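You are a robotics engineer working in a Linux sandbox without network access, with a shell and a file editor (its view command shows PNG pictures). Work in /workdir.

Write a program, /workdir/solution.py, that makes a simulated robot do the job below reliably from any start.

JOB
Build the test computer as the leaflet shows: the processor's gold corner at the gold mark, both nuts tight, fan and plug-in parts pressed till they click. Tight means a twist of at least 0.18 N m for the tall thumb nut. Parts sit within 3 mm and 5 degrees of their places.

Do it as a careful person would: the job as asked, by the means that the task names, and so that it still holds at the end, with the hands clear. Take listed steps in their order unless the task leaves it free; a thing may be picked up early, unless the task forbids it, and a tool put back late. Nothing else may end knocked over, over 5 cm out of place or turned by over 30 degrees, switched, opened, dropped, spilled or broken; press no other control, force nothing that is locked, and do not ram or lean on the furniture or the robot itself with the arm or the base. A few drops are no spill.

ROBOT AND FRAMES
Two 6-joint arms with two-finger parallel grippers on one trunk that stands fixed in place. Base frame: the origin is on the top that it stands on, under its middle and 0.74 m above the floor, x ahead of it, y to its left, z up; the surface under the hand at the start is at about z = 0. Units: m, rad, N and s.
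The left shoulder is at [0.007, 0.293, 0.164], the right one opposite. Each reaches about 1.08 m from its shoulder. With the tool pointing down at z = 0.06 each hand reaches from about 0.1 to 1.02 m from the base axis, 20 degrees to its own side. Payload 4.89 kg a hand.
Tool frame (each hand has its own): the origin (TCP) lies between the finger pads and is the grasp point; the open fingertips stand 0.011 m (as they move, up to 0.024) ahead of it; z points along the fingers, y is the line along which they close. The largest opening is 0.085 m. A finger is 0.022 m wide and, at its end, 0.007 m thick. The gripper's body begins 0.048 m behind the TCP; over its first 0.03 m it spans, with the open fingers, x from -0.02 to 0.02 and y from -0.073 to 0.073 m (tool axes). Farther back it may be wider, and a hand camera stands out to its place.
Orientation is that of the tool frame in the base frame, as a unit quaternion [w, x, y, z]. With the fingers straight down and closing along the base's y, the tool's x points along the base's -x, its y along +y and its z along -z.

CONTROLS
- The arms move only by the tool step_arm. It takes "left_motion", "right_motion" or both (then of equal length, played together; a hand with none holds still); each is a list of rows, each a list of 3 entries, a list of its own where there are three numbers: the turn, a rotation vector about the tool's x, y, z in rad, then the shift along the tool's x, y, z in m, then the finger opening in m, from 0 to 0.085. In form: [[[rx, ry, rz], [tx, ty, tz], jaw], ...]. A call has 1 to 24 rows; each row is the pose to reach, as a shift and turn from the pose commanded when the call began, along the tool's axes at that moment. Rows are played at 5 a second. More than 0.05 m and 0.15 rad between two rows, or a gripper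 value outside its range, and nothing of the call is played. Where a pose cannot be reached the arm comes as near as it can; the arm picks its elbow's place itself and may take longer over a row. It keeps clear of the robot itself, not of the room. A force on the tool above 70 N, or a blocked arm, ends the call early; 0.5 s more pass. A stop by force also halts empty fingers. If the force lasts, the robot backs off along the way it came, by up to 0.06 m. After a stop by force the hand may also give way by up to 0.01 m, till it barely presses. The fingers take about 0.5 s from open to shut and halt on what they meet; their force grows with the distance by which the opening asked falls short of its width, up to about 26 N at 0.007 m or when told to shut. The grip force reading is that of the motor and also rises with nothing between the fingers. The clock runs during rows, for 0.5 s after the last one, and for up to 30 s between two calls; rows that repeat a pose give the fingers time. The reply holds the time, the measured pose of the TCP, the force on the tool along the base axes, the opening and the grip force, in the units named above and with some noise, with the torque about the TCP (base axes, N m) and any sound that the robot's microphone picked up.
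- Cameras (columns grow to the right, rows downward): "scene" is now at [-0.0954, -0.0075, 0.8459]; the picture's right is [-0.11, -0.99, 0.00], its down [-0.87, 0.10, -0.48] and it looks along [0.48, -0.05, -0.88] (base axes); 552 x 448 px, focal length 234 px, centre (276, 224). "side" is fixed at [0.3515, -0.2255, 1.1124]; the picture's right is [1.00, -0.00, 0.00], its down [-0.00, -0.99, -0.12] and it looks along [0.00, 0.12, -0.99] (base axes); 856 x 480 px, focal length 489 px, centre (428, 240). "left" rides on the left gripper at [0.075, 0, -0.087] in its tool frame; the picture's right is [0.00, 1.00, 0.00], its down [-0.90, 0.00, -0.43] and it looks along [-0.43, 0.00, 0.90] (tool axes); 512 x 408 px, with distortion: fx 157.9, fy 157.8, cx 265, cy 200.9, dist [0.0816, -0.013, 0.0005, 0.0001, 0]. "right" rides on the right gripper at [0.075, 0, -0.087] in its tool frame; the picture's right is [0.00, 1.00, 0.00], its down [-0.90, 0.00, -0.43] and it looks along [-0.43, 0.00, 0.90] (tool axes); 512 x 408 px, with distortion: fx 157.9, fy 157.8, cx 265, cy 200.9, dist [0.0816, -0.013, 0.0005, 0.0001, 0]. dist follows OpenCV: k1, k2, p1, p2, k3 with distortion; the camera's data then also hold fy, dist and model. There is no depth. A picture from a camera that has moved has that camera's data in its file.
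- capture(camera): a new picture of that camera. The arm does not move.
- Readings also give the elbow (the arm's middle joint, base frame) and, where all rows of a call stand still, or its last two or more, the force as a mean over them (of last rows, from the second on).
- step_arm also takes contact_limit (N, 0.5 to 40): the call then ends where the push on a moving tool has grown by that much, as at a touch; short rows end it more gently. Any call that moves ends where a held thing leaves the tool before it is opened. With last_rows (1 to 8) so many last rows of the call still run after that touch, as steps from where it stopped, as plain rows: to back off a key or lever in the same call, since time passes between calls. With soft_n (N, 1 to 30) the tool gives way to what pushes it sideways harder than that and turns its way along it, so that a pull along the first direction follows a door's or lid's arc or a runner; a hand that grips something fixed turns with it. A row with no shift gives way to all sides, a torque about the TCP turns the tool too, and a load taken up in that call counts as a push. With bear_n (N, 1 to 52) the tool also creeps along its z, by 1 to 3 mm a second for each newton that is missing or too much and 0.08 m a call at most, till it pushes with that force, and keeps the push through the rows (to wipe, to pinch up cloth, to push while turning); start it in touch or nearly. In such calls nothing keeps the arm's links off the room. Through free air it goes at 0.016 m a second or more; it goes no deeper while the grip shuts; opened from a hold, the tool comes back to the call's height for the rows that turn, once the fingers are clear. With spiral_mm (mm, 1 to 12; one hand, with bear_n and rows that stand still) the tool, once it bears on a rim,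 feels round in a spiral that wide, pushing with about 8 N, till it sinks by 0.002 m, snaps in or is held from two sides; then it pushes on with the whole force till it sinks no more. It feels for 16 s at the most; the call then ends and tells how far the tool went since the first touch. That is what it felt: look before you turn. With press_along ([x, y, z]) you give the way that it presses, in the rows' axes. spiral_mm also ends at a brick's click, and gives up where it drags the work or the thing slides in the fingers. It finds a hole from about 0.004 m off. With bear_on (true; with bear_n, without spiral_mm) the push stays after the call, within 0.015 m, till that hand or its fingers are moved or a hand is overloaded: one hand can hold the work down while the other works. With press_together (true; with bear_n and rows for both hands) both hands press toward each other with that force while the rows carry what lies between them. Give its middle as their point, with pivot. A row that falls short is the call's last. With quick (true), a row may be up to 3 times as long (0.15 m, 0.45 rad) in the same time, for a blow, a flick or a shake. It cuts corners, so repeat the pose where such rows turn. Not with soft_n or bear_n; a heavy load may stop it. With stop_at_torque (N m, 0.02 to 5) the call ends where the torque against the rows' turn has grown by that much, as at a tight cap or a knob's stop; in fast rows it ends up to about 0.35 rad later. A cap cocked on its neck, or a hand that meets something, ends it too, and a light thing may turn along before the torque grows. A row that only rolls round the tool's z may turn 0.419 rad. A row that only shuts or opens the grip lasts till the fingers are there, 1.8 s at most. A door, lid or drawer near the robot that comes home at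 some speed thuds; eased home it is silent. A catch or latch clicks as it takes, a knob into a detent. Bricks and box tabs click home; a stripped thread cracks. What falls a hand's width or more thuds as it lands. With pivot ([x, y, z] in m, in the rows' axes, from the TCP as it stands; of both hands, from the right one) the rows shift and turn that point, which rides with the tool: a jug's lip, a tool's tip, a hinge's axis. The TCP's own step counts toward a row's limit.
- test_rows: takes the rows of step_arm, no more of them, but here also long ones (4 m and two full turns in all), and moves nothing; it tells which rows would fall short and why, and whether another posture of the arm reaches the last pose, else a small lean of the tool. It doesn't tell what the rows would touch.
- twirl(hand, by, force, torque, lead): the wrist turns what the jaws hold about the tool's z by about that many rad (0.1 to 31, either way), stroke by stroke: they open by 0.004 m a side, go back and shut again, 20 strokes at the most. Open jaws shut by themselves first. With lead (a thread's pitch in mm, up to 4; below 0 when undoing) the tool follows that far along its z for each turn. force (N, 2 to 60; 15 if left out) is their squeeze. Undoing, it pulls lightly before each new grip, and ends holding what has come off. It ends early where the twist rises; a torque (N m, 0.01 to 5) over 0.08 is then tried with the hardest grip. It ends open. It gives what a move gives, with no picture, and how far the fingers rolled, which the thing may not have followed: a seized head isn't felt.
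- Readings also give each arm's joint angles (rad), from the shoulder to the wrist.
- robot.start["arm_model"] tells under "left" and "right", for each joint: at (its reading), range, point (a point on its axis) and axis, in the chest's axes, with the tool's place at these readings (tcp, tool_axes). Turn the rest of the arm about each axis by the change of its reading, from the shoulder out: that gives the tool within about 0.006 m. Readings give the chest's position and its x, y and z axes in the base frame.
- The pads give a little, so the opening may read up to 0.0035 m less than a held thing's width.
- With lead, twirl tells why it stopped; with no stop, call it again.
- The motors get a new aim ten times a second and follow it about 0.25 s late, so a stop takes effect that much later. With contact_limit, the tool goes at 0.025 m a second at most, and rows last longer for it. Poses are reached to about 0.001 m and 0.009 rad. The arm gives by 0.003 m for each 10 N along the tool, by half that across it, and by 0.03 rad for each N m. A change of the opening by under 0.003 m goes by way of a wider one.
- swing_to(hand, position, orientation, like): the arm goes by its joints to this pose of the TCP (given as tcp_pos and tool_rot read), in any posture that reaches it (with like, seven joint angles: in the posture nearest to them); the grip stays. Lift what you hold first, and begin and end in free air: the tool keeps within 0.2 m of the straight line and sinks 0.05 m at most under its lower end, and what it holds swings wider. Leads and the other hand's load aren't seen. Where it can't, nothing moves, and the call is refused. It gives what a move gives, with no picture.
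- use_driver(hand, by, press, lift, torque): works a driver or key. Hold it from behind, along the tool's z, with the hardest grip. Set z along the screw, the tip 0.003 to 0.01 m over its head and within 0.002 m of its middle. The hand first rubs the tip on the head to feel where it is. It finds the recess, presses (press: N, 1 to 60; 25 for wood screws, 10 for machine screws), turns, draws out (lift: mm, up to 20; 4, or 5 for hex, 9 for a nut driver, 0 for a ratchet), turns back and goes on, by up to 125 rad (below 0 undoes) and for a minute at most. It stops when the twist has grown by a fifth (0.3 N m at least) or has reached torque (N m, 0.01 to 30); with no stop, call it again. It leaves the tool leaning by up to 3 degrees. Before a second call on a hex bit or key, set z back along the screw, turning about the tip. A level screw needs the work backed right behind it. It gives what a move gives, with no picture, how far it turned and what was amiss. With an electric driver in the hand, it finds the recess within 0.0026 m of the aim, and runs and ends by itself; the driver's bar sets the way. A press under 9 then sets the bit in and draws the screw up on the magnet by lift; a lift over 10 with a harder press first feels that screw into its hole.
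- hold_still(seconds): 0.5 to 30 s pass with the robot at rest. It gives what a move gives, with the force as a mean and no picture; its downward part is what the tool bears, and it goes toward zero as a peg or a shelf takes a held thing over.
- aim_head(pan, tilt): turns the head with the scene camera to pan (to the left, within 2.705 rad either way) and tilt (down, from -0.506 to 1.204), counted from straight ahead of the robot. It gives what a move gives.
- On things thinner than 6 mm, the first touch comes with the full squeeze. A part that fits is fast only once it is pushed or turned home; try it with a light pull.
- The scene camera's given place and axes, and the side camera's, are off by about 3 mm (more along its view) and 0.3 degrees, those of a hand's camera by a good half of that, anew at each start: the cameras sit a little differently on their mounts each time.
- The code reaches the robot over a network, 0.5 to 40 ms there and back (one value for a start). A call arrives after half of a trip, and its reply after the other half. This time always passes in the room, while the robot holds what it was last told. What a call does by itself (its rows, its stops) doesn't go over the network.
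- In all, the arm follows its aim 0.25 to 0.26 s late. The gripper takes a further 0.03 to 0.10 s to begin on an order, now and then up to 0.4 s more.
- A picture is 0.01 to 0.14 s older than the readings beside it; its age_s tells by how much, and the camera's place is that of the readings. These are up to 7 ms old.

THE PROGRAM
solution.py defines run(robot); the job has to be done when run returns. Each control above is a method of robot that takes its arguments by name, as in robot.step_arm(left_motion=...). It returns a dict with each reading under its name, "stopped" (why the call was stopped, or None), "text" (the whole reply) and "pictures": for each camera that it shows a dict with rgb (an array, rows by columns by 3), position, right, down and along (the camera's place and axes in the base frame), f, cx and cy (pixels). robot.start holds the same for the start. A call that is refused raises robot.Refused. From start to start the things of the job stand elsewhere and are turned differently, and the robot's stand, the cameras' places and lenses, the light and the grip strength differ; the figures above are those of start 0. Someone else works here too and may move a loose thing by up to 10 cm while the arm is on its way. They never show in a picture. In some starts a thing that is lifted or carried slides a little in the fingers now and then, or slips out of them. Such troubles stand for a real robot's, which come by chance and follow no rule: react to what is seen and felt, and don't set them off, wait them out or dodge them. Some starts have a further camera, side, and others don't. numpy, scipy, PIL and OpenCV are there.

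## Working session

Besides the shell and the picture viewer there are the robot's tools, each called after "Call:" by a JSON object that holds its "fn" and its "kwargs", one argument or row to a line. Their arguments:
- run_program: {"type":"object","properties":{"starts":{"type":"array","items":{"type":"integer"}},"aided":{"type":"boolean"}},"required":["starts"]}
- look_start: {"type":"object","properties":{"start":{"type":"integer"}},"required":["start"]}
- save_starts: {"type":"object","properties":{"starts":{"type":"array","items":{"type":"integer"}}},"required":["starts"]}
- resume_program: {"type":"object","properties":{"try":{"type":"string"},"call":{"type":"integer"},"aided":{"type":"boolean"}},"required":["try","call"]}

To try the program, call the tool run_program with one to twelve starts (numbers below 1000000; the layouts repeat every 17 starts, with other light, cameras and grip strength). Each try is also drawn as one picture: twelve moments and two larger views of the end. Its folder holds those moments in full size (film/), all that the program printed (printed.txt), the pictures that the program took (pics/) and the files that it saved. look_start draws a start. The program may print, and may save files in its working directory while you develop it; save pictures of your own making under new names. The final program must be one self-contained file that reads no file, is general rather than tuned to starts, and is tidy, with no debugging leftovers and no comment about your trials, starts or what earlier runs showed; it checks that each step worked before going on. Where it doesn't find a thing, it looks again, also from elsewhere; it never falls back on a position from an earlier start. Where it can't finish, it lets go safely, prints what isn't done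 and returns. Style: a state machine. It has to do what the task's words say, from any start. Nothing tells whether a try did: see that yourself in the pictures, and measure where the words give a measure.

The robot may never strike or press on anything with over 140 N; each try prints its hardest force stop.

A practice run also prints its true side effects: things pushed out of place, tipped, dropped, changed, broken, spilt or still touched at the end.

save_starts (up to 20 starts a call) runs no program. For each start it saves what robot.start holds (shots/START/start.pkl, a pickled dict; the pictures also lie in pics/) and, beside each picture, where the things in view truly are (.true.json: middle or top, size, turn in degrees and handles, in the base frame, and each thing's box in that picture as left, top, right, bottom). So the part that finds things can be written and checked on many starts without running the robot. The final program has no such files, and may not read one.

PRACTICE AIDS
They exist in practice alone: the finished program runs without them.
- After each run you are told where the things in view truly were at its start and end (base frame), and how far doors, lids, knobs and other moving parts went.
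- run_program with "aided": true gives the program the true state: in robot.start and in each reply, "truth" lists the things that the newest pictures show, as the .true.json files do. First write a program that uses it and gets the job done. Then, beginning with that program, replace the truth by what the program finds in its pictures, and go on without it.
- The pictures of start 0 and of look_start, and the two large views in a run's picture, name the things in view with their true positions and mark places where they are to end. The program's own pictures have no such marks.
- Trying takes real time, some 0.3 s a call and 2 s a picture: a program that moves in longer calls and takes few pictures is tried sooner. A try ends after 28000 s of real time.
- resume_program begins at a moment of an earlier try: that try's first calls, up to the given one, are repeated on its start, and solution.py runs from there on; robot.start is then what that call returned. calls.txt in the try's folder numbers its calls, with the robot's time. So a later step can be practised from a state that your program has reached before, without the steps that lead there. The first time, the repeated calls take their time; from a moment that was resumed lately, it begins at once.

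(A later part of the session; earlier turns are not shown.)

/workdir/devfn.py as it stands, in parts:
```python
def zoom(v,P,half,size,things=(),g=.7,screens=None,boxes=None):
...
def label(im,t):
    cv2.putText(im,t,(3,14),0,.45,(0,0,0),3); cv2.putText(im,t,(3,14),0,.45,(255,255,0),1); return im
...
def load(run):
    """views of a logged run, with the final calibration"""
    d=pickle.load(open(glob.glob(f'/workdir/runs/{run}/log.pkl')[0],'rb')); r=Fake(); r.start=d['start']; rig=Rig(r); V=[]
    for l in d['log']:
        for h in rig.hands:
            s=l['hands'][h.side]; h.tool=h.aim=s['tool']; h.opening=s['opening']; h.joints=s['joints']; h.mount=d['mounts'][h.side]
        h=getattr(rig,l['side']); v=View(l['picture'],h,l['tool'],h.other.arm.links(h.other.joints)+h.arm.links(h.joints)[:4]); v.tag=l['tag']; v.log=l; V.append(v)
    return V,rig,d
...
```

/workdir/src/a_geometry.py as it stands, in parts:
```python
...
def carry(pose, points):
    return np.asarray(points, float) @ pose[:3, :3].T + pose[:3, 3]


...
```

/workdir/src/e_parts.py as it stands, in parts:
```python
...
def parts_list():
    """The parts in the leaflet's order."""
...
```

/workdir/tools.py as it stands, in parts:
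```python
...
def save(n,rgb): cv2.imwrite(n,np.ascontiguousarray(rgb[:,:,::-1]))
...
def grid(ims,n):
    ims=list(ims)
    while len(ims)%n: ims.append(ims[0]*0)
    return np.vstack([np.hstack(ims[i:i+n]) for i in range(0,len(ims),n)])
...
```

```bash
cd /workdir && cat xp2.py xp_log.py xp_truth.py dev.py devfn.py; ls runs runs/006_start0 | head -60
```

```text
def first_looks(cell):
    TAG[0]='first'
    for h in sorted(cell.hands,key=lambda h:-abs(h.aim[1,3])):
        h.move(raised(h.aim,max(0,300-h.aim[2,3]))); h.move(shift(300,190*h.sign,300)@DOWN)
    return [h.look() for h in cell.hands]
def prepare(cell,T):
    first_looks(cell); b=cell.bench; from_truth(b,T); cal=[]
    for h in cell.hands:
        cell.park(h.other); TAG[0]='board'; cal+=cell.look_from(h,cell.board_poses(h)); TAG[0]='survey'; cell.look_from(h,cell.overview_poses(h))
    a=cell.calibrate(cal); print('cal %.2f'%a,untwist(inverse(b.kit)@b.board).round(2).tolist(),[untwist(inverse(MOUNT)@h.mount).round(2).tolist() for h in cell.hands])
def inspect(cell,p,hand=None):
    for k in range(3):
        for h in [hand] if hand else sorted(cell.hands,key=lambda h:-h.sign*p.middle[1]):
            P=viewpoints(h,cell.bench,p.middle,p.boxes.bounds()[1][:,2].max())
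            if P: break
        else: raise Trouble('no viewpoint')
        cell.park(h.other); TAG[0]=p.name; V=cell.look_from(h,P); old=p.middle; from_truth(cell.bench,cell.rig.truth,p)
        if norm(old-p.middle)<6: return V
        print(p.name,'moved',old,p.middle)
def multifit(cell,p,V):
    D=p.design; scr=cell.bench.things(p).near(p.middle,120); C=frame(None,p.middle); R=[]
    yaws=(0,90,180,270) if D in (BUZZER,CARD) else (0,)
    tilts=[SAME]+([turn([np.cos(a),np.sin(a),0],13) for a in np.arange(0,6.2,.8)] if D is FAN else [])
    for y in yaws:
        for t in tilts: R.append(fit(D.shape,C@t@turn(Z,y)@inverse(C)@p.pose,V,(4,4,4,8,8,8),(5,4,3,2,1.5,1.2),scr))
    T,a=max(R,key=lambda r:r[1]); print(p.name,'fit %.2f'%a,difference(T,p.pose)); p.pose=T
def show(cell,h,p):
    """views of the held part from the other camera"""
    o=h.other; G=shift(370,0,230)@DOWN
    for k,(yaw,tilt) in enumerate(((0,0),(90,0),(-90,0),(0,60))):
        try:
            T=shift(370,20*h.sign,230)@turn(X,-tilt*h.sign)@turn(Z,yaw*h.sign)@DOWN; cell.go(h,T)
            if k==0: cell.go(o,shift(370+65,-110*h.sign,235)@turn(X,55*h.sign)@DOWN)
            TAG[0]='show '+p.name; o.look()
        except Trouble as e: print(e)
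    cell.park(o)
def inhand(cell,h,tag):
    TAG[0]=tag+' '+h.part.name; v=h.look(); T,a=fit(h.part.design.shape,v.tool@h.carried,[v],(2,.3,2,1,3,1),(3,2,1.5,1.2),None,v.tool@shift(0,0,tip_depth(h.opening)-4))
    print('  inhand',tag,'%.2f'%a,difference(inverse(v.tool)@T,h.carried)); return v,inverse(v.tool)@T
def take(cell,p,w):
    h=w.hand; cell.park(h.other); cell.go(h,w.tool@shift(0,0,-45),w.opening); TAG[0]='pre '+p.name; v=h.look()
    T,a=fit(p.design.shape,p.pose,[v],(1,1,.3,1,1,1),(3,2,1.5,1.2),cell.bench.things(p).near(p.middle,120)); print('  pre %.2f'%a,difference(T,p.pose))
    if h.move(w.tool@shift(0,0,-4),8,contact_limit=8): raise Trouble('blocked')
    h.settle(w.tool); h.set_jaw(0); print('  gripped',h.side,'%.1f/%.1f'%(h.opening,w.grip.width),h.force,difference(h.tool,w.tool))
    if abs(h.opening-w.grip.width)>4 : raise Trouble('missed')
    h.part=p; h.carried=inverse(w.grip.pose); p.pose=None; h.move(raised(h.aim,40),6); inhand(cell,h,'lift')
def handover(cell,p,pick,put,M):
    g,t=pick.hand,put.hand; cell.go(g,M@pick.grip.pose); G=g.tool@g.carried@put.grip.pose
    cell.go(t,G@shift(0,0,-60),min(WIDE,put.grip.width+10)); TAG[0]='meet '+p.name; V=[t.look(),g.look()]
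    T,a=fit(p.design.shape,g.tool@g.carried,V,(2,2,2,4,4,4),(3,2,1.5,1.2)); print('  meet %.2f'%a,difference(T,g.tool@g.carried)); G=T@put.grip.pose
    s=t.move(G@shift(0,0,-4),8,contact_limit=8); t.settle(G); print('  met',s,difference(t.tool,G),t.force,g.force); t.set_jaw(0); print('  shut',t.opening,t.force,g.force)
    t.part=p; t.carried=inverse(put.grip.pose); g.part=None; g.set_jaw(pick.grip.width+8); g.move(g.aim@shift(0,0,-60),15); TAG[0]='met '+p.name; g.look(); cell.park(g)
def probe(h,G,fr,lim):
    out=[]; z=fr
    while z>-25:
        h.move(raised(G,z),wait=2); out.append('%.0f/%.1f/%.0f'%(z,h.tool[2,3]-G[2,3],h.force[2])+(str(h.force[:2].round().tolist()) if max(abs(h.force[:2]))>2.5 else ''))
        if h.force[2]>lim or 'click' in h.rig.last['text']: break
        z-=1 if h.force[2]<8 else 2
    print('  probe',' '.join(out))
def put_in(cell,p,w):
    h=w.hand; D=p.design; b=cell.bench; cell.go(h,raised(w.tool,D.lead+25)); v,C=inhand(cell,h,'hover')
    T,a=fit(MAINBOARD,b.board,[v],FLAT,(2,1.5,1.2),h.gripper()[-len(D.shape.boxes):].at(v.tool)+total(q.boxes for q in b.parts if q.fitted)); print('  board %.2f'%a,difference(T,b.board))
    G=T@inverse(b.board)@w.pose@inverse(h.carried if D is BUZZER else C); b.board=T
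    h.move(raised(G,D.lead+6),6); h.settle(raised(G,D.lead+2))
    s=h.move(raised(G,-1),2,contact_limit=4); print('  guarded',s,difference(h.tool,G),h.force)
    probe(h,G,h.tool[2,3]-G[2,3],8 if D in (PROCESSOR,COPPER_BLOCK,COOLER,NUT) else 42)
    rest=raised(G,h.tool[2,3]-G[2,3]); h.move(rest,1,wait=2); print('  relaxed',difference(h.tool,G),h.force)
    if D is NUT: screw(cell,h,G)
    elif D not in (PROCESSOR,COPPER_BLOCK,COOLER):
        h.move(raised(rest,2),1,wait=2); print('  pull',difference(h.tool,G),h.force); h.move(rest,1)
    h.set_jaw(w.grip.width+6 if D is not NUT else 34); h.part=None; p.pose=w.pose; p.fitted=True; h.move(raised(h.aim,45),10); TAG[0]='done '+p.name; v=h.look()
    T,a=fit(D.shape,p.pose,[v],(1,1,2,1,1,1),(3,2,1.5,1.2),b.things(p).near(p.middle,120)); print('  done %.2f'%a,difference(T,p.pose),[(t['centre'],t['yaw'],t['tilt']) for t in cell.rig.truth if norm(np.array(t['centre'])*1e3-p.middle)<9])
def screw(cell,h,G):
    s=h.arm.axes[5]@h.arm.tool[:3,2]; t0=h.rig.last['time_s']
    def roll(a,**k):
        n=int(np.ceil(abs(a)/.41)); A=h.aim; return h.play([A@turn(Z,np.degrees(a*i/n)) for i in range(1,n+1)],**k)
    for k in range(5):
        h.set_jaw(34); roll((-2.9*s-h.joints[5])*s); h.set_jaw(0); st=roll(5.8,stop_at_torque=.15); print('  stroke',st,h.force,h.torque.round(2).tolist(),difference(h.tool,G)[:3]); h.aim=h.aim; h.move(raised(h.aim,-.92))
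        if st: break
    print('  t',h.rig.last['time_s']-t0)
    for k in range(3):
        r=h.rig.call('twirl',hand=h.side,by=12,force=15,torque=0.25,lead=1.0); h.aim=h.tool; h.jaw=min(85,h.opening)
        if r['stopped']: break
def run(robot):
    cell=Cell(robot); b=cell.bench
    import os; s=int(os.getcwd().split('start')[-1])
    T=pickle.load(open('/workdir/truths.pkl','rb'))[s%17]
    try:
        prepare(cell,T)
        for p in b.parts:
            try:
                if s!=0:
                    if p.holder is None: inspect(cell,p)
                    continue
                V=inspect(cell,p); multifit(cell,p,V); r,c=plan_direct(cell.hands,b,p)
                if not r: r,c=plan_handover(reaches(cell.hands,p.design,p.design.grips,[p.pose],b.things(p),150),b,p)
                take(cell,p,r[0])
                if p.name in('memory module 1','network card','cooler','fan','battery','disk drive','buzzer','processor'): show(cell,r[0].hand,p)
                if len(r)>2: handover(cell,p,*r)
                put_in(cell,p,r[1])
            except Trouble as e:
                print(p.name,'TROUBLE',e)
                for h in cell.hands:
                    if h.part: raise
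    finally: dump(cell)

import pickle,time,traceback
cv2.setNumThreads(1)
np.set_printoptions(precision=1,suppress=True,linewidth=200)
LOG=[]; TAG=['']; TRUTH=[None]
STD=('time_s','_tcp_pos','_tool_rot','_force','_torque','_opening','_joint','_elbow','joints allow','chest ','head pan','mean force')
_call=Rig.call
def call(self,control,**a):
    r=_call(self,control,**a); self.last=r
    h=self.left if ('left_motion' in a or a.get('hand')=='left') else self.right
    extra=[l for l in r['text'].split('\n') if not any(k in l.split(':')[0] for k in STD)]
    self.n=getattr(self,'n',0)+1
    if extra or self.loud: print('  #%d'%self.n,control,'t',r['time_s'],h.tool[:3,3],'F',h.force,'T',h.torque.round(2).tolist(),'open %.1f'%h.opening,extra or '',{k:r[k] for k in r if 'sound' in k or 'hear' in k} or '')
    return r
Rig.call=call; Rig.loud=False
_View=View.__init__
def _vinit(self,picture,hand,tool,arms):
    _View(self,picture,hand,tool,arms); rig=hand.rig; rig.n=getattr(rig,'n',0)+1
    cell=getattr(rig,'cell',None)
    LOG.append(dict(tag=TAG[0],n=rig.n,side=hand.side,picture={k:v for k,v in picture.items() if k!='truth'},tool=tool,hands={h.side:dict(tool=h.tool,opening=h.opening,joints=h.joints,mount=h.mount,part=h.part and h.part.name,carried=h.carried) for h in rig.hands},
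      truth=getattr(rig,'truth',None),bench=cell and dict(kit=cell.bench.kit,board=cell.bench.board,leaflet=cell.bench.leaflet,poses=[p.pose for p in cell.bench.parts],fitted=[p.fitted for p in cell.bench.parts])))
View.__init__=_vinit
class Spy:
    def __init__(self,robot): self.r=robot
    def __getattr__(self,k): return getattr(self.r,k)
    def capture(self,**a):
        r=self.r.capture(**a); self.rig.truth=r.get('truth'); return r
_Cell=Cell.__init__
def _cinit(self,robot):
    spy=Spy(robot); _Cell(self,spy); spy.rig=self.rig; self.rig.cell=self
Cell.__init__=_cinit
def dump(cell): pickle.dump(dict(log=LOG,start={k:v for k,v in cell.rig.robot.start.items() if k!='pictures'},mounts={h.side:h.mount for h in cell.hands},board=cell.bench.board),open('log.pkl','wb'))


def truth_pose(part,t):
    """rough pose from a truth entry (tilt direction unknown)"""
    D=part.design; c=np.array(t['centre'])*1e3; R=turn(Z,t['yaw']+90)
    if t['tilt']>40:
        if D is CARD: R=turn(Z,t['yaw']+90)@D.rests[0]
        elif t['tilt']>150: R=R@UPTURNED
        else: R=R@turn(Y,90)
    return shift(*c)@R@shift(*-D.middle)
def from_truth(bench,T,only=None):
    keys={'processor':'processor','copper':'copper','cooler':'cooler','nut':'nut','fan':'fan','network':'card','buzzer':'buzzer','battery':'battery','disk':'disk'}
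    if only is None:
        cu=[t for t in T if 'copper' in t['name']][0]['centre']; bench.kit=bench.board=shift(cu[0]*1e3+65,cu[1]*1e3-260,0)
        lf=[t for t in T if 'leaf' in t['name']][0]; bench.leaflet=shift(lf['centre'][0]*1e3,lf['centre'][1]*1e3,0)@turn(Z,lf['yaw']+90)@shift(-96.5,0,0)
    nuts=[t for t in T if 'nut' in t['name']]
    for p in bench.parts if only is None else [only]:
        if p.holder is not None: p.pose=bench.kit@p.holder; continue
        c=[t for t in T if keys[p.name.split()[0]] in t['name']]
        if p.design is NUT and only is None: c=[nuts.pop(0)]
        if c: p.pose=truth_pose(p,min(c,key=lambda t:0 if p.pose is None else norm(np.array(t['centre'])*1e3-p.middle)))
import glob,pickle,json,time,sys
exec(''.join(open(f).read() for f in sorted(glob.glob('/workdir/src/[a-z]_*.py'))))
from tools import grid,gam,save,truth
np.set_printoptions(precision=2,suppress=True,linewidth=170)
class Fake: pass
def rig_of(s):
    r=Fake(); r.start=pickle.load(open(f'/workdir/shots/{s%17}/start.pkl','rb')); return Rig(r)
exec(open('/workdir/devfn.py').read())
exec(open('/workdir/xp_truth.py').read())

def zoom(v,P,half,size,things=(),g=.7,screens=None,boxes=None):
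    P=np.array(P,float); d=unit(P-v.eye); dist=norm(P-v.eye); up=v.pose[:3,1]
    r=unit(np.cross(up,d)); dn=np.cross(d,r)
    t=(np.arange(size)+.5)/size*2*half-half; U,V=np.meshgrid(t,t)
    im=gam(np.clip(v.sample(v.rgb,v.project(P+U[...,None]*r+V[...,None]*dn),cv2.INTER_CUBIC),0,255),g).copy()
    def put(Q,col):
        Q=Q-v.eye; s=dist/np.maximum(Q@d,1e-3)
        for a,b in zip((Q@r*s+half)/(2*half)*size,(Q@dn*s+half)/(2*half)*size):
            if 0<=a<size and 0<=b<size: im[int(b),int(a)]=col
    for sh,T in things:
        e=sh.edges_from(carry(inverse(T),v.eye)); e=e[v.sees(carry(T,e[:,:3]),screens)]
        for k in (-.3,-.15,0,.15,.3): put(carry(T,e[:,:3]+k*e[:,3:6]),(255,0,255))
    if boxes is not None: put(wire(boxes),(255,255,0))
    return im
def label(im,t):
    cv2.putText(im,t,(3,14),0,.45,(0,0,0),3); cv2.putText(im,t,(3,14),0,.45,(255,255,0),1); return im
def wire(B,n=40):
    out=[]
    for T,h in zip(B.poses,B.halves):
        for k in range(3):
            for a,b in itertools.product((-1,1),repeat=2):
                p=np.zeros((n,3)); p[:,k]=np.linspace(-1,1,n); p[:,k-1]=a; p[:,k-2]=b; out.append(carry(T,p*h))
    return np.vstack(out)
def fitdims(views,make,x0,T,slack=2.,reaches=(2,1.5,1.2,1.2),screens=None):
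    x=np.array(x0,float); slack=np.broadcast_to(slack,x.shape)
    for reach in reaches:
        sh=make(*x); D=[]
        for k in range(len(x)):
            for h in (1e-3,-1e-3):
                s2=make(*(x+h*np.eye(len(x))[k]))
                if s2.edges.shape==sh.edges.shape: break
            D.append((s2.edges[:,:3]-sh.edges[:,:3])/h)
        D=np.array(D); idx={tuple(p):i for i,p in enumerate(sh.edges[:,:3])}
        J=[];E=[];W=[]
        for n_,v in enumerate(views):
            Tv=T[n_] if isinstance(T,list) else T
            pts,found,nrm,ln,cl,off=match_edges(v,sh,Tv,reach,screens)
            if not len(pts): continue
            ii=[idx[tuple(p)] for p in pts]; p0=v.project(carry(Tv,pts))
            J.append(np.array([((v.project(carry(Tv,pts+.01*d[ii]))-p0)*nrm).sum(1)/.01 for d in D]).T); E.append(-off); W.append(ln*cl)
        J,E,W=np.vstack(J),np.concatenate(E),np.concatenate(W); dx=0*x
        for wd in (reach,.5*reach,.35*reach,.3*reach):
            w=W/(1+((E+J@dx)/wd)**2)**2; N=J.T@(J*w[:,None])+np.diag(1/slack**2); dx=-np.linalg.solve(N,J.T@(E*w)+(x-x0)/slack**2)
        x=x+dx
    return x,float(np.round(np.median(abs(E+J@dx)),2))
def posed(sh,T):
    s=Shape(); s.boxes=sh.boxes.at(T); e=sh.edges.copy(); e[:,:3]=carry(T,e[:,:3])
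    for k in (3,6,9): e[:,k:k+3]=e[:,k:k+3]@T[:3,:3].T
    s.edges=e; return s
def fitboth(views,make,x0,T0,slack=1.5,reaches=(3,2.5,2,1.5,1.2,1.2),ps=(3,3,3,5,5,5),screens=None):
    n=len(x0); x,e=fitdims(views,lambda *x: posed(make(*x[:n]),nudged(T0,x[n:])),list(x0)+[0]*6,SAME,np.r_[np.broadcast_to(slack,n),ps],reaches,screens)
    return x[:n],nudged(T0,x[n:]),e
def load(run):
    """views of a logged run, with the final calibration"""
    d=pickle.load(open(glob.glob(f'/workdir/runs/{run}/log.pkl')[0],'rb')); r=Fake(); r.start=d['start']; rig=Rig(r); V=[]
    for l in d['log']:
        for h in rig.hands:
            s=l['hands'][h.side]; h.tool=h.aim=s['tool']; h.opening=s['opening']; h.joints=s['joints']; h.mount=d['mounts'][h.side]
        h=getattr(rig,l['side']); v=View(l['picture'],h,l['tool'],h.other.arm.links(h.other.joints)+h.arm.links(h.joints)[:4]); v.tag=l['tag']; v.log=l; V.append(v)
    return V,rig,d
def bench_of(v):
    b=Bench(); s=v.log['bench']; b.kit,b.board,b.leaflet=s['kit'],s['board'],s['leaflet']
    for p,T,f in zip(b.parts,s['poses'],s['fitted']): p.pose=T; p.fitted=f
    return b
runs:
002_start0
003_start0
004_start0
005_start0
005_start1
005_start2
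005_start3
005_start4
005_start5
006_start0
006_start10
006_start11
006_start13
006_start14
006_start15
006_start2
006_start5
006_start6
006_start7

runs/006_start0:
calls.txt
film
film.png
log.pkl
pics
printed.txt
solution.py
```

View /workdir/runs/006_start0/film.png

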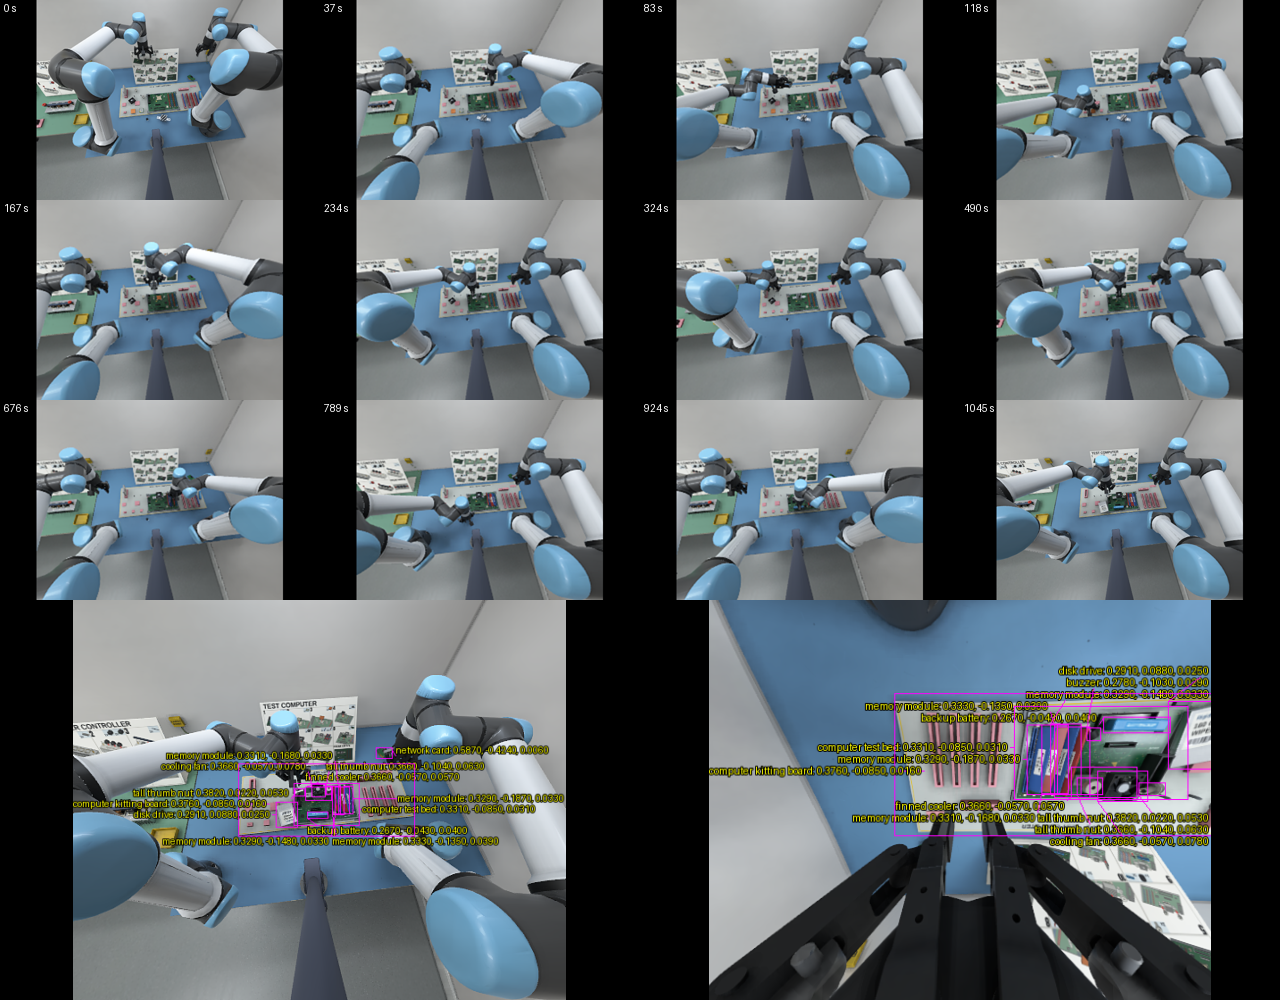

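```bash
cd /workdir && grep -E "probe|^[a-z]" runs/006_start0/printed.txt | cut -c1-700 | grep -A1 -E "^(fan|memory module 4|buzzer|disk)"; cat tools.py | head -71; python3 -c "
from dev import *
V,rig,d=load('006_start0')
print([(i,v.tag,v.hand.side[0]) for i,v in enumerate(V) if 'show' in v.tag or 'done' in v.tag or 'hover' in v.tag or 'me' in v.tag[:2]])
"
```

```text
fan fit 0.71 [-1.8 -2.1 -0.2 -7.4 10.5 -2.4]
  probe 9/8.5/-0 8/8.5/-0 7/7.1/1 6/6.7/2 5/6.7/2[-1.0, -3.0] 4/6.6/6[-4.0, 0.0] 3/6.6/7 2/6.5/10 -0/5.9/13[-3.0, -2.0] -2/4.5/15[-3.0, -2.0] -4/-0.0/11[-6.0, 2.0] -6/-1.6/12[-7.0, 2.0] -8/-1.7/15[-7.0, 1.0] -10/-2.1/20[-8.0, 5.0] -12/-2.7/22[-8.0, 5.0] -14/-4.8/21[-8.0, 4.0] -16/-7.6/20[-8.0, 1.0] -18/-9.4/22[-8.0, 4.0] -20/-11.5/22[-8.0, 2.0] -22/-12.0/24[-9.0, 3.0] -24/-12.4/29[-10.0, 3.0]
--
memory module 4 fit 0.29 [ 1.8  8.  -0.6 13.3  0.6  1.2]
  probe 8/8.2/1 7/8.0/3 6/6.0/1 5/5.5/2 4/5.3/3 3/5.0/5 2/4.9/9 -0/4.5/14 -2/4.1/17[-3.0, 0.0] -4/3.9/22[-3.0, -1.0] -6/3.1/24[-3.0, -0.0] -8/-4.6/18 -10/-5.0/13 -12/-5.1/18[-2.0, 4.0] -14/-5.4/24[-3.0, 2.0] -16/-6.2/25[-3.0, 3.0] -18/-8.1/25[-3.0, 1.0] -20/-9.7/25 -22/-12.1/25[0.0, 3.0] -24/-13.6/25[-0.0, 3.0]
--
buzzer fit 0.57 [-20.9  -9.   -0.6   4.1   1.  178.3]
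  probe 12/11.9/0 11/11.3/0 10/10.1/0 9/9.2/0 8/8.2/1 7/8.0/2 6/7.9/6 5/7.9/8 4/7.9/9 2/7.6/13 -0/6.5/15 -2/5.5/18[1.0, 5.0] -4/3.6/19[2.0, 7.0] -6/0.1/16[3.0, 8.0] -8/-1.7/15[0.0, 8.0] -10/-2.9/17[0.0, 10.0] -12/-4.9/18[-0.0, 11.0] -14/-6.3/20[0.0, 12.0] -16/-8.9/19[-0.0, 12.0] -18/-9.4/21[2.0, 13.0] -20/-9.3/26[-2.0, 10.0] -22/-9.3/35[-3.0, 8.0] -24/-9.4/40[-4.0, 7.0]
--
disk drive fit 0.46 [-3.  -3.9 -1.7 -3.   2.4 -0.2]
  probe 22/22.7/0[0.0, -5.0] 21/22.6/3[-1.0, -3.0] 20/22.2/3[-1.0, -4.0] 19/21.6/6[-2.0, -5.0] 18/21.5/5[-1.0, -4.0] 17/21.1/7[-0.0, -5.0] 16/21.0/8[-1.0, -4.0] 15/20.9/10[-1.0, -4.0] 13/20.8/16[-3.0, -3.0] 11/19.9/20[-3.0, -3.0] 9/18.3/20[-3.0, -3.0] 7/16.6/20[-3.0, -5.0] 5/14.1/20[-4.0, -3.0] 3/12.5/20[-3.0, -3.0] 1/10.0/20[-3.0, -3.0] -1/8.4/20[-4.0, -3.0] -3/6.0/20[-4.0, -4.0] -5/3.6/19[-4.0, -3.0] -7/1.7/20[-4.0, -3.0] -9/0.2/19[-4.0, -4.0] -11/-1.7/19[-4.0, -5.0] -13/-4.7/19[-4.0, -5.0] -15/-5.3/19[-3.0, -6.0] -17/-8.1/20[-5.0, -4.0] -19/-8.5/22[-4.0, -5.0] -21/-8.6/28[-7.0, -3.0] -23/-8.4/33[-6.0, -4.0]
import cv2,numpy as np,json,pickle,glob
def loadpic(base):
    c=json.load(open(base+'.json'))
    for k in ('position','right','down','along','dist'):
        if k in c: c[k]=np.array(c[k],float)
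    c['rgb']=cv2.imread(base+'.png')[:,:,::-1].copy()
    return c
def project(c,P):
    P=np.asarray(P,float)-c['position']
    z=P@c['along']; x=P@c['right']/z; y=P@c['down']/z
    if 'dist' in c:
        k1,k2,p1,p2,k3=c['dist']; r2=x*x+y*y
        g=1+k1*r2+k2*r2*r2+k3*r2**3
        x,y=x*g+2*p1*x*y+p2*(r2+2*x*x), y*g+p1*(r2+2*y*y)+2*p2*x*y
    return np.stack([c['f']*x+c['cx'],c.get('fy',c['f'])*y+c['cy']],-1)
def ortho(c,x0,x1,y0,y1,z,res):
    xs=np.arange(x1,x0,-res); ys=np.arange(y1,y0,-res)
    X,Y=np.meshgrid(xs,ys,indexing='ij')
    uv=project(c,np.stack([X,Y,np.full_like(X,z)],-1)).astype(np.float32)
    return cv2.remap(c['rgb'],uv[...,0],uv[...,1],cv2.INTER_CUBIC)
def truth(s):
    th={}
    for c in ['side','scene','left','right']:
        try: d=json.load(open(f'shots/{s}/pics/000_{c}.true.json'))
        except: continue
        for t in d['things']: th[(t['name'],tuple(t['centre']))]=t
    return list(th.values())
def save(n,rgb): cv2.imwrite(n,np.ascontiguousarray(rgb[:,:,::-1]))
def crop(c,P,half,size,up=None):
    """virtual pinhole view toward P, spanning +-half metres at P's distance"""
    P=np.array(P,float); d=P-c['position']; dist=np.linalg.norm(d); d/=dist
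    up=-np.array(c['down'])*-1 if up is None else np.array(up,float)
    r=np.cross(d,up); r/=np.linalg.norm(r); dn=np.cross(d,r)
    g=np.linspace(-half,half,size); U,V=np.meshgrid(g,g)
    uv=project(c,P+U[...,None]*r+V[...,None]*dn).astype(np.float32)
    return cv2.remap(c['rgb'],uv[...,0],uv[...,1],cv2.INTER_CUBIC)
def grid(ims,n):
    ims=list(ims)
    while len(ims)%n: ims.append(ims[0]*0)
    return np.vstack([np.hstack(ims[i:i+n]) for i in range(0,len(ims),n)])
def gam(im,g=0.7): return (255*(im/255.)**g).astype(np.uint8)
from scipy.spatial.transform import Rotation as Rot
a_=np.radians(25.52); NOM=np.array([[0,1,0],[-np.cos(a_),0,-np.sin(a_)],[-np.sin(a_),0,np.cos(a_)]]).T
def RR(c): return np.array([c['right'],c['down'],c['along']]).T
def fixcam(c,tcp,x):
    c=dict(c); R=RR(c); R=Rot.from_rotvec(np.radians([0,.085,-.05])).as_matrix()@R
    c['position']=tcp+R@NOM.T@[.075,0,-.087]+R@x[:3]; R=R@Rot.from_rotvec(x[3:]).as_matrix()
    c['right'],c['down'],c['along']=R.T; return c
CAL0=np.r_[np.array([1.66,1.56,.1])*1e-3,np.radians([-.06,.035,.05])]
def plane(c,O,A,B,ra,rb,res):
    """picture of plane O+a*A+b*B (mm), a to the right, b up"""
    a=np.arange(ra[0],ra[1],res)+res/2; b=np.arange(rb[1],rb[0],-res)-res/2
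    U,V=np.meshgrid(a,b); P=(np.array(O,float)+U[...,None]*np.array(A,float)+V[...,None]*np.array(B,float))*1e-3
    uv=project(c,P).astype(np.float32); im=cv2.remap(c['rgb'],uv[...,0],uv[...,1],cv2.INTER_CUBIC).astype(np.float32)
    bad=(uv[...,0]<1)|(uv[...,0]>510)|(uv[...,1]<1)|(uv[...,1]>406)|((P-c['position'])@c['along']<0.02)
    return im,bad,uv
def ticks(im,ra,rb,res,step=10,sa=1):
    im=np.ascontiguousarray(np.clip(im,0,255).astype(np.uint8))
    for a in range(int(np.ceil(ra[0]/step))*step,int(ra[1]),step):
        u=int((a-ra[0])/res)
        for b in range(int(np.ceil(rb[0]/step))*step,int(rb[1]),step):
            v=int((rb[1]-b)/res); cv2.circle(im,(u,v),1,(255,0,255),-1)
        cv2.putText(im,str(a*sa),(u-10,12),0,.4,(255,255,0),1)
    for b in range(int(np.ceil(rb[0]/step))*step,int(rb[1]),step): cv2.putText(im,str(b),(0,int((rb[1]-b)/res)+4),0,.4,(255,255,0),1)
    return im
def fused(C,O,A,B,ra,rb,res):
    S=[]
    for c in C:
        im,bad,uv=plane(c,O,A,B,ra,rb,res); bad|=uv[...,1]>218; im[bad]=np.nan; S.append(im.astype(np.float16))
    S=np.sort(np.array(S),0); n=(~np.isnan(S[...,0])).sum(0); i=np.maximum(n-1,0)//2
    return np.nan_to_num(np.take_along_axis(S,i[None,...,None],0)[0].astype(np.float32))
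[(22, 'show processor', 'r'), (23, 'show processor', 'r'), (24, 'show processor', 'r'), (25, 'show processor', 'r'), (26, 'hover processor', 'l'), (27, 'done processor', 'l'), (32, 'hover copper block', 'l'), (33, 'done copper block', 'l'), (38, 'show cooler', 'l'), (39, 'show cooler', 'l'), (40, 'show cooler', 'l'), (41, 'show cooler', 'l'), (42, 'hover cooler', 'r'), (43, 'done cooler', 'r'), (48, 'hover nut 1', 'l'), (49, 'done nut 1', 'l'), (54, 'hover nut 2', 'l'), (55, 'done nut 2', 'l'), (60, 'show fan', 'r'), (61, 'show fan', 'r'), (62, 'show fan', 'r'), (63, 'show fan', 'r'), (64, 'hover fan', 'l'), (65, 'done fan', 'l'), (66, 'memory module 1', 'r'), (67, 'memory module 1', 'r'), (70, 'show memory module 1', 'l'), (71, 'show memory module 1', 'l'), (72, 'show memory module 1', 'l'), (73, 'show memory module 1', 'l'), (74, 'hover memory module 1', 'r'), (75, 'done memory module 1', 'r'), (76, 'memory module 2', 'r'), (77, 'memory module 2', 'r'), (80, 'hover memory module 2', 'r'), (81, 'done memory module 2', 'r'), (82, 'memory module 3', 'r'), (83, 'memory module 3', 'r'), (86, 'hover memory module 3', 'r'), (87, 'done memory module 3', 'r'), (88, 'memory module 4', 'r'), (89, 'memory module 4', 'r'), (92, 'hover memory module 4', 'r'), (93, 'done memory module 4', 'r'), (101, 'show buzzer', 'r'), (102, 'show buzzer', 'r'), (103, 'show buzzer', 'r'), (104, 'show buzzer', 'r'), (105, 'meet buzzer', 'r'), (106, 'meet buzzer', 'l'), (107, 'met buzzer', 'l'), (108, 'hover buzzer', 'r'), (109, 'done buzzer', 'r'), (114, 'show battery', 'l'), (115, 'show battery', 'l'), (116, 'show battery', 'l'), (117, 'show battery', 'l'), (118, 'hover battery', 'r'), (119, 'done battery', 'r'), (124, 'show disk drive', 'r'), (125, 'show disk drive', 'r'), (126, 'show disk drive',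 'r'), (127, 'show disk drive', 'r'), (128, 'hover disk drive', 'l'), (129, 'done disk drive', 'l')]
```

```bash
cd /workdir && cat > q1.py <<'E'
from dev import *
V,rig,d=load('006_start0')
P={p.name:p for p in parts_list()}
def held(v):
    for s,h in v.log['hands'].items():
        if h['part']: return P[h['part']],h['tool']@h['carried']
ims=[]
for i,half in [(70,80),(71,80),(72,80),(73,80),(101,25),(102,25),(103,25),(104,25),(114,55),(115,55),(116,55),(117,55)]:
    v=V[i]; p,T=held(v); ims.append(label(zoom(v,carry(T,p.design.middle),half,400,[(p.design.shape,T)]),v.tag+str(i)))
save('v/a.png',grid(ims,4))
ims=[]
for i,half in [(38,70),(39,70),(40,70),(41,70),(60,45),(61,45),(62,45),(63,45),(124,70),(125,70),(126,70),(127,70)]:
    v=V[i]; p,T=held(v); ims.append(label(zoom(v,carry(T,p.design.middle),half,400,[(p.design.shape,T)]),v.tag+str(i)))
save('v/b.png',grid(ims,4))
E
python3 q1.py
```

```text
(no output)
```

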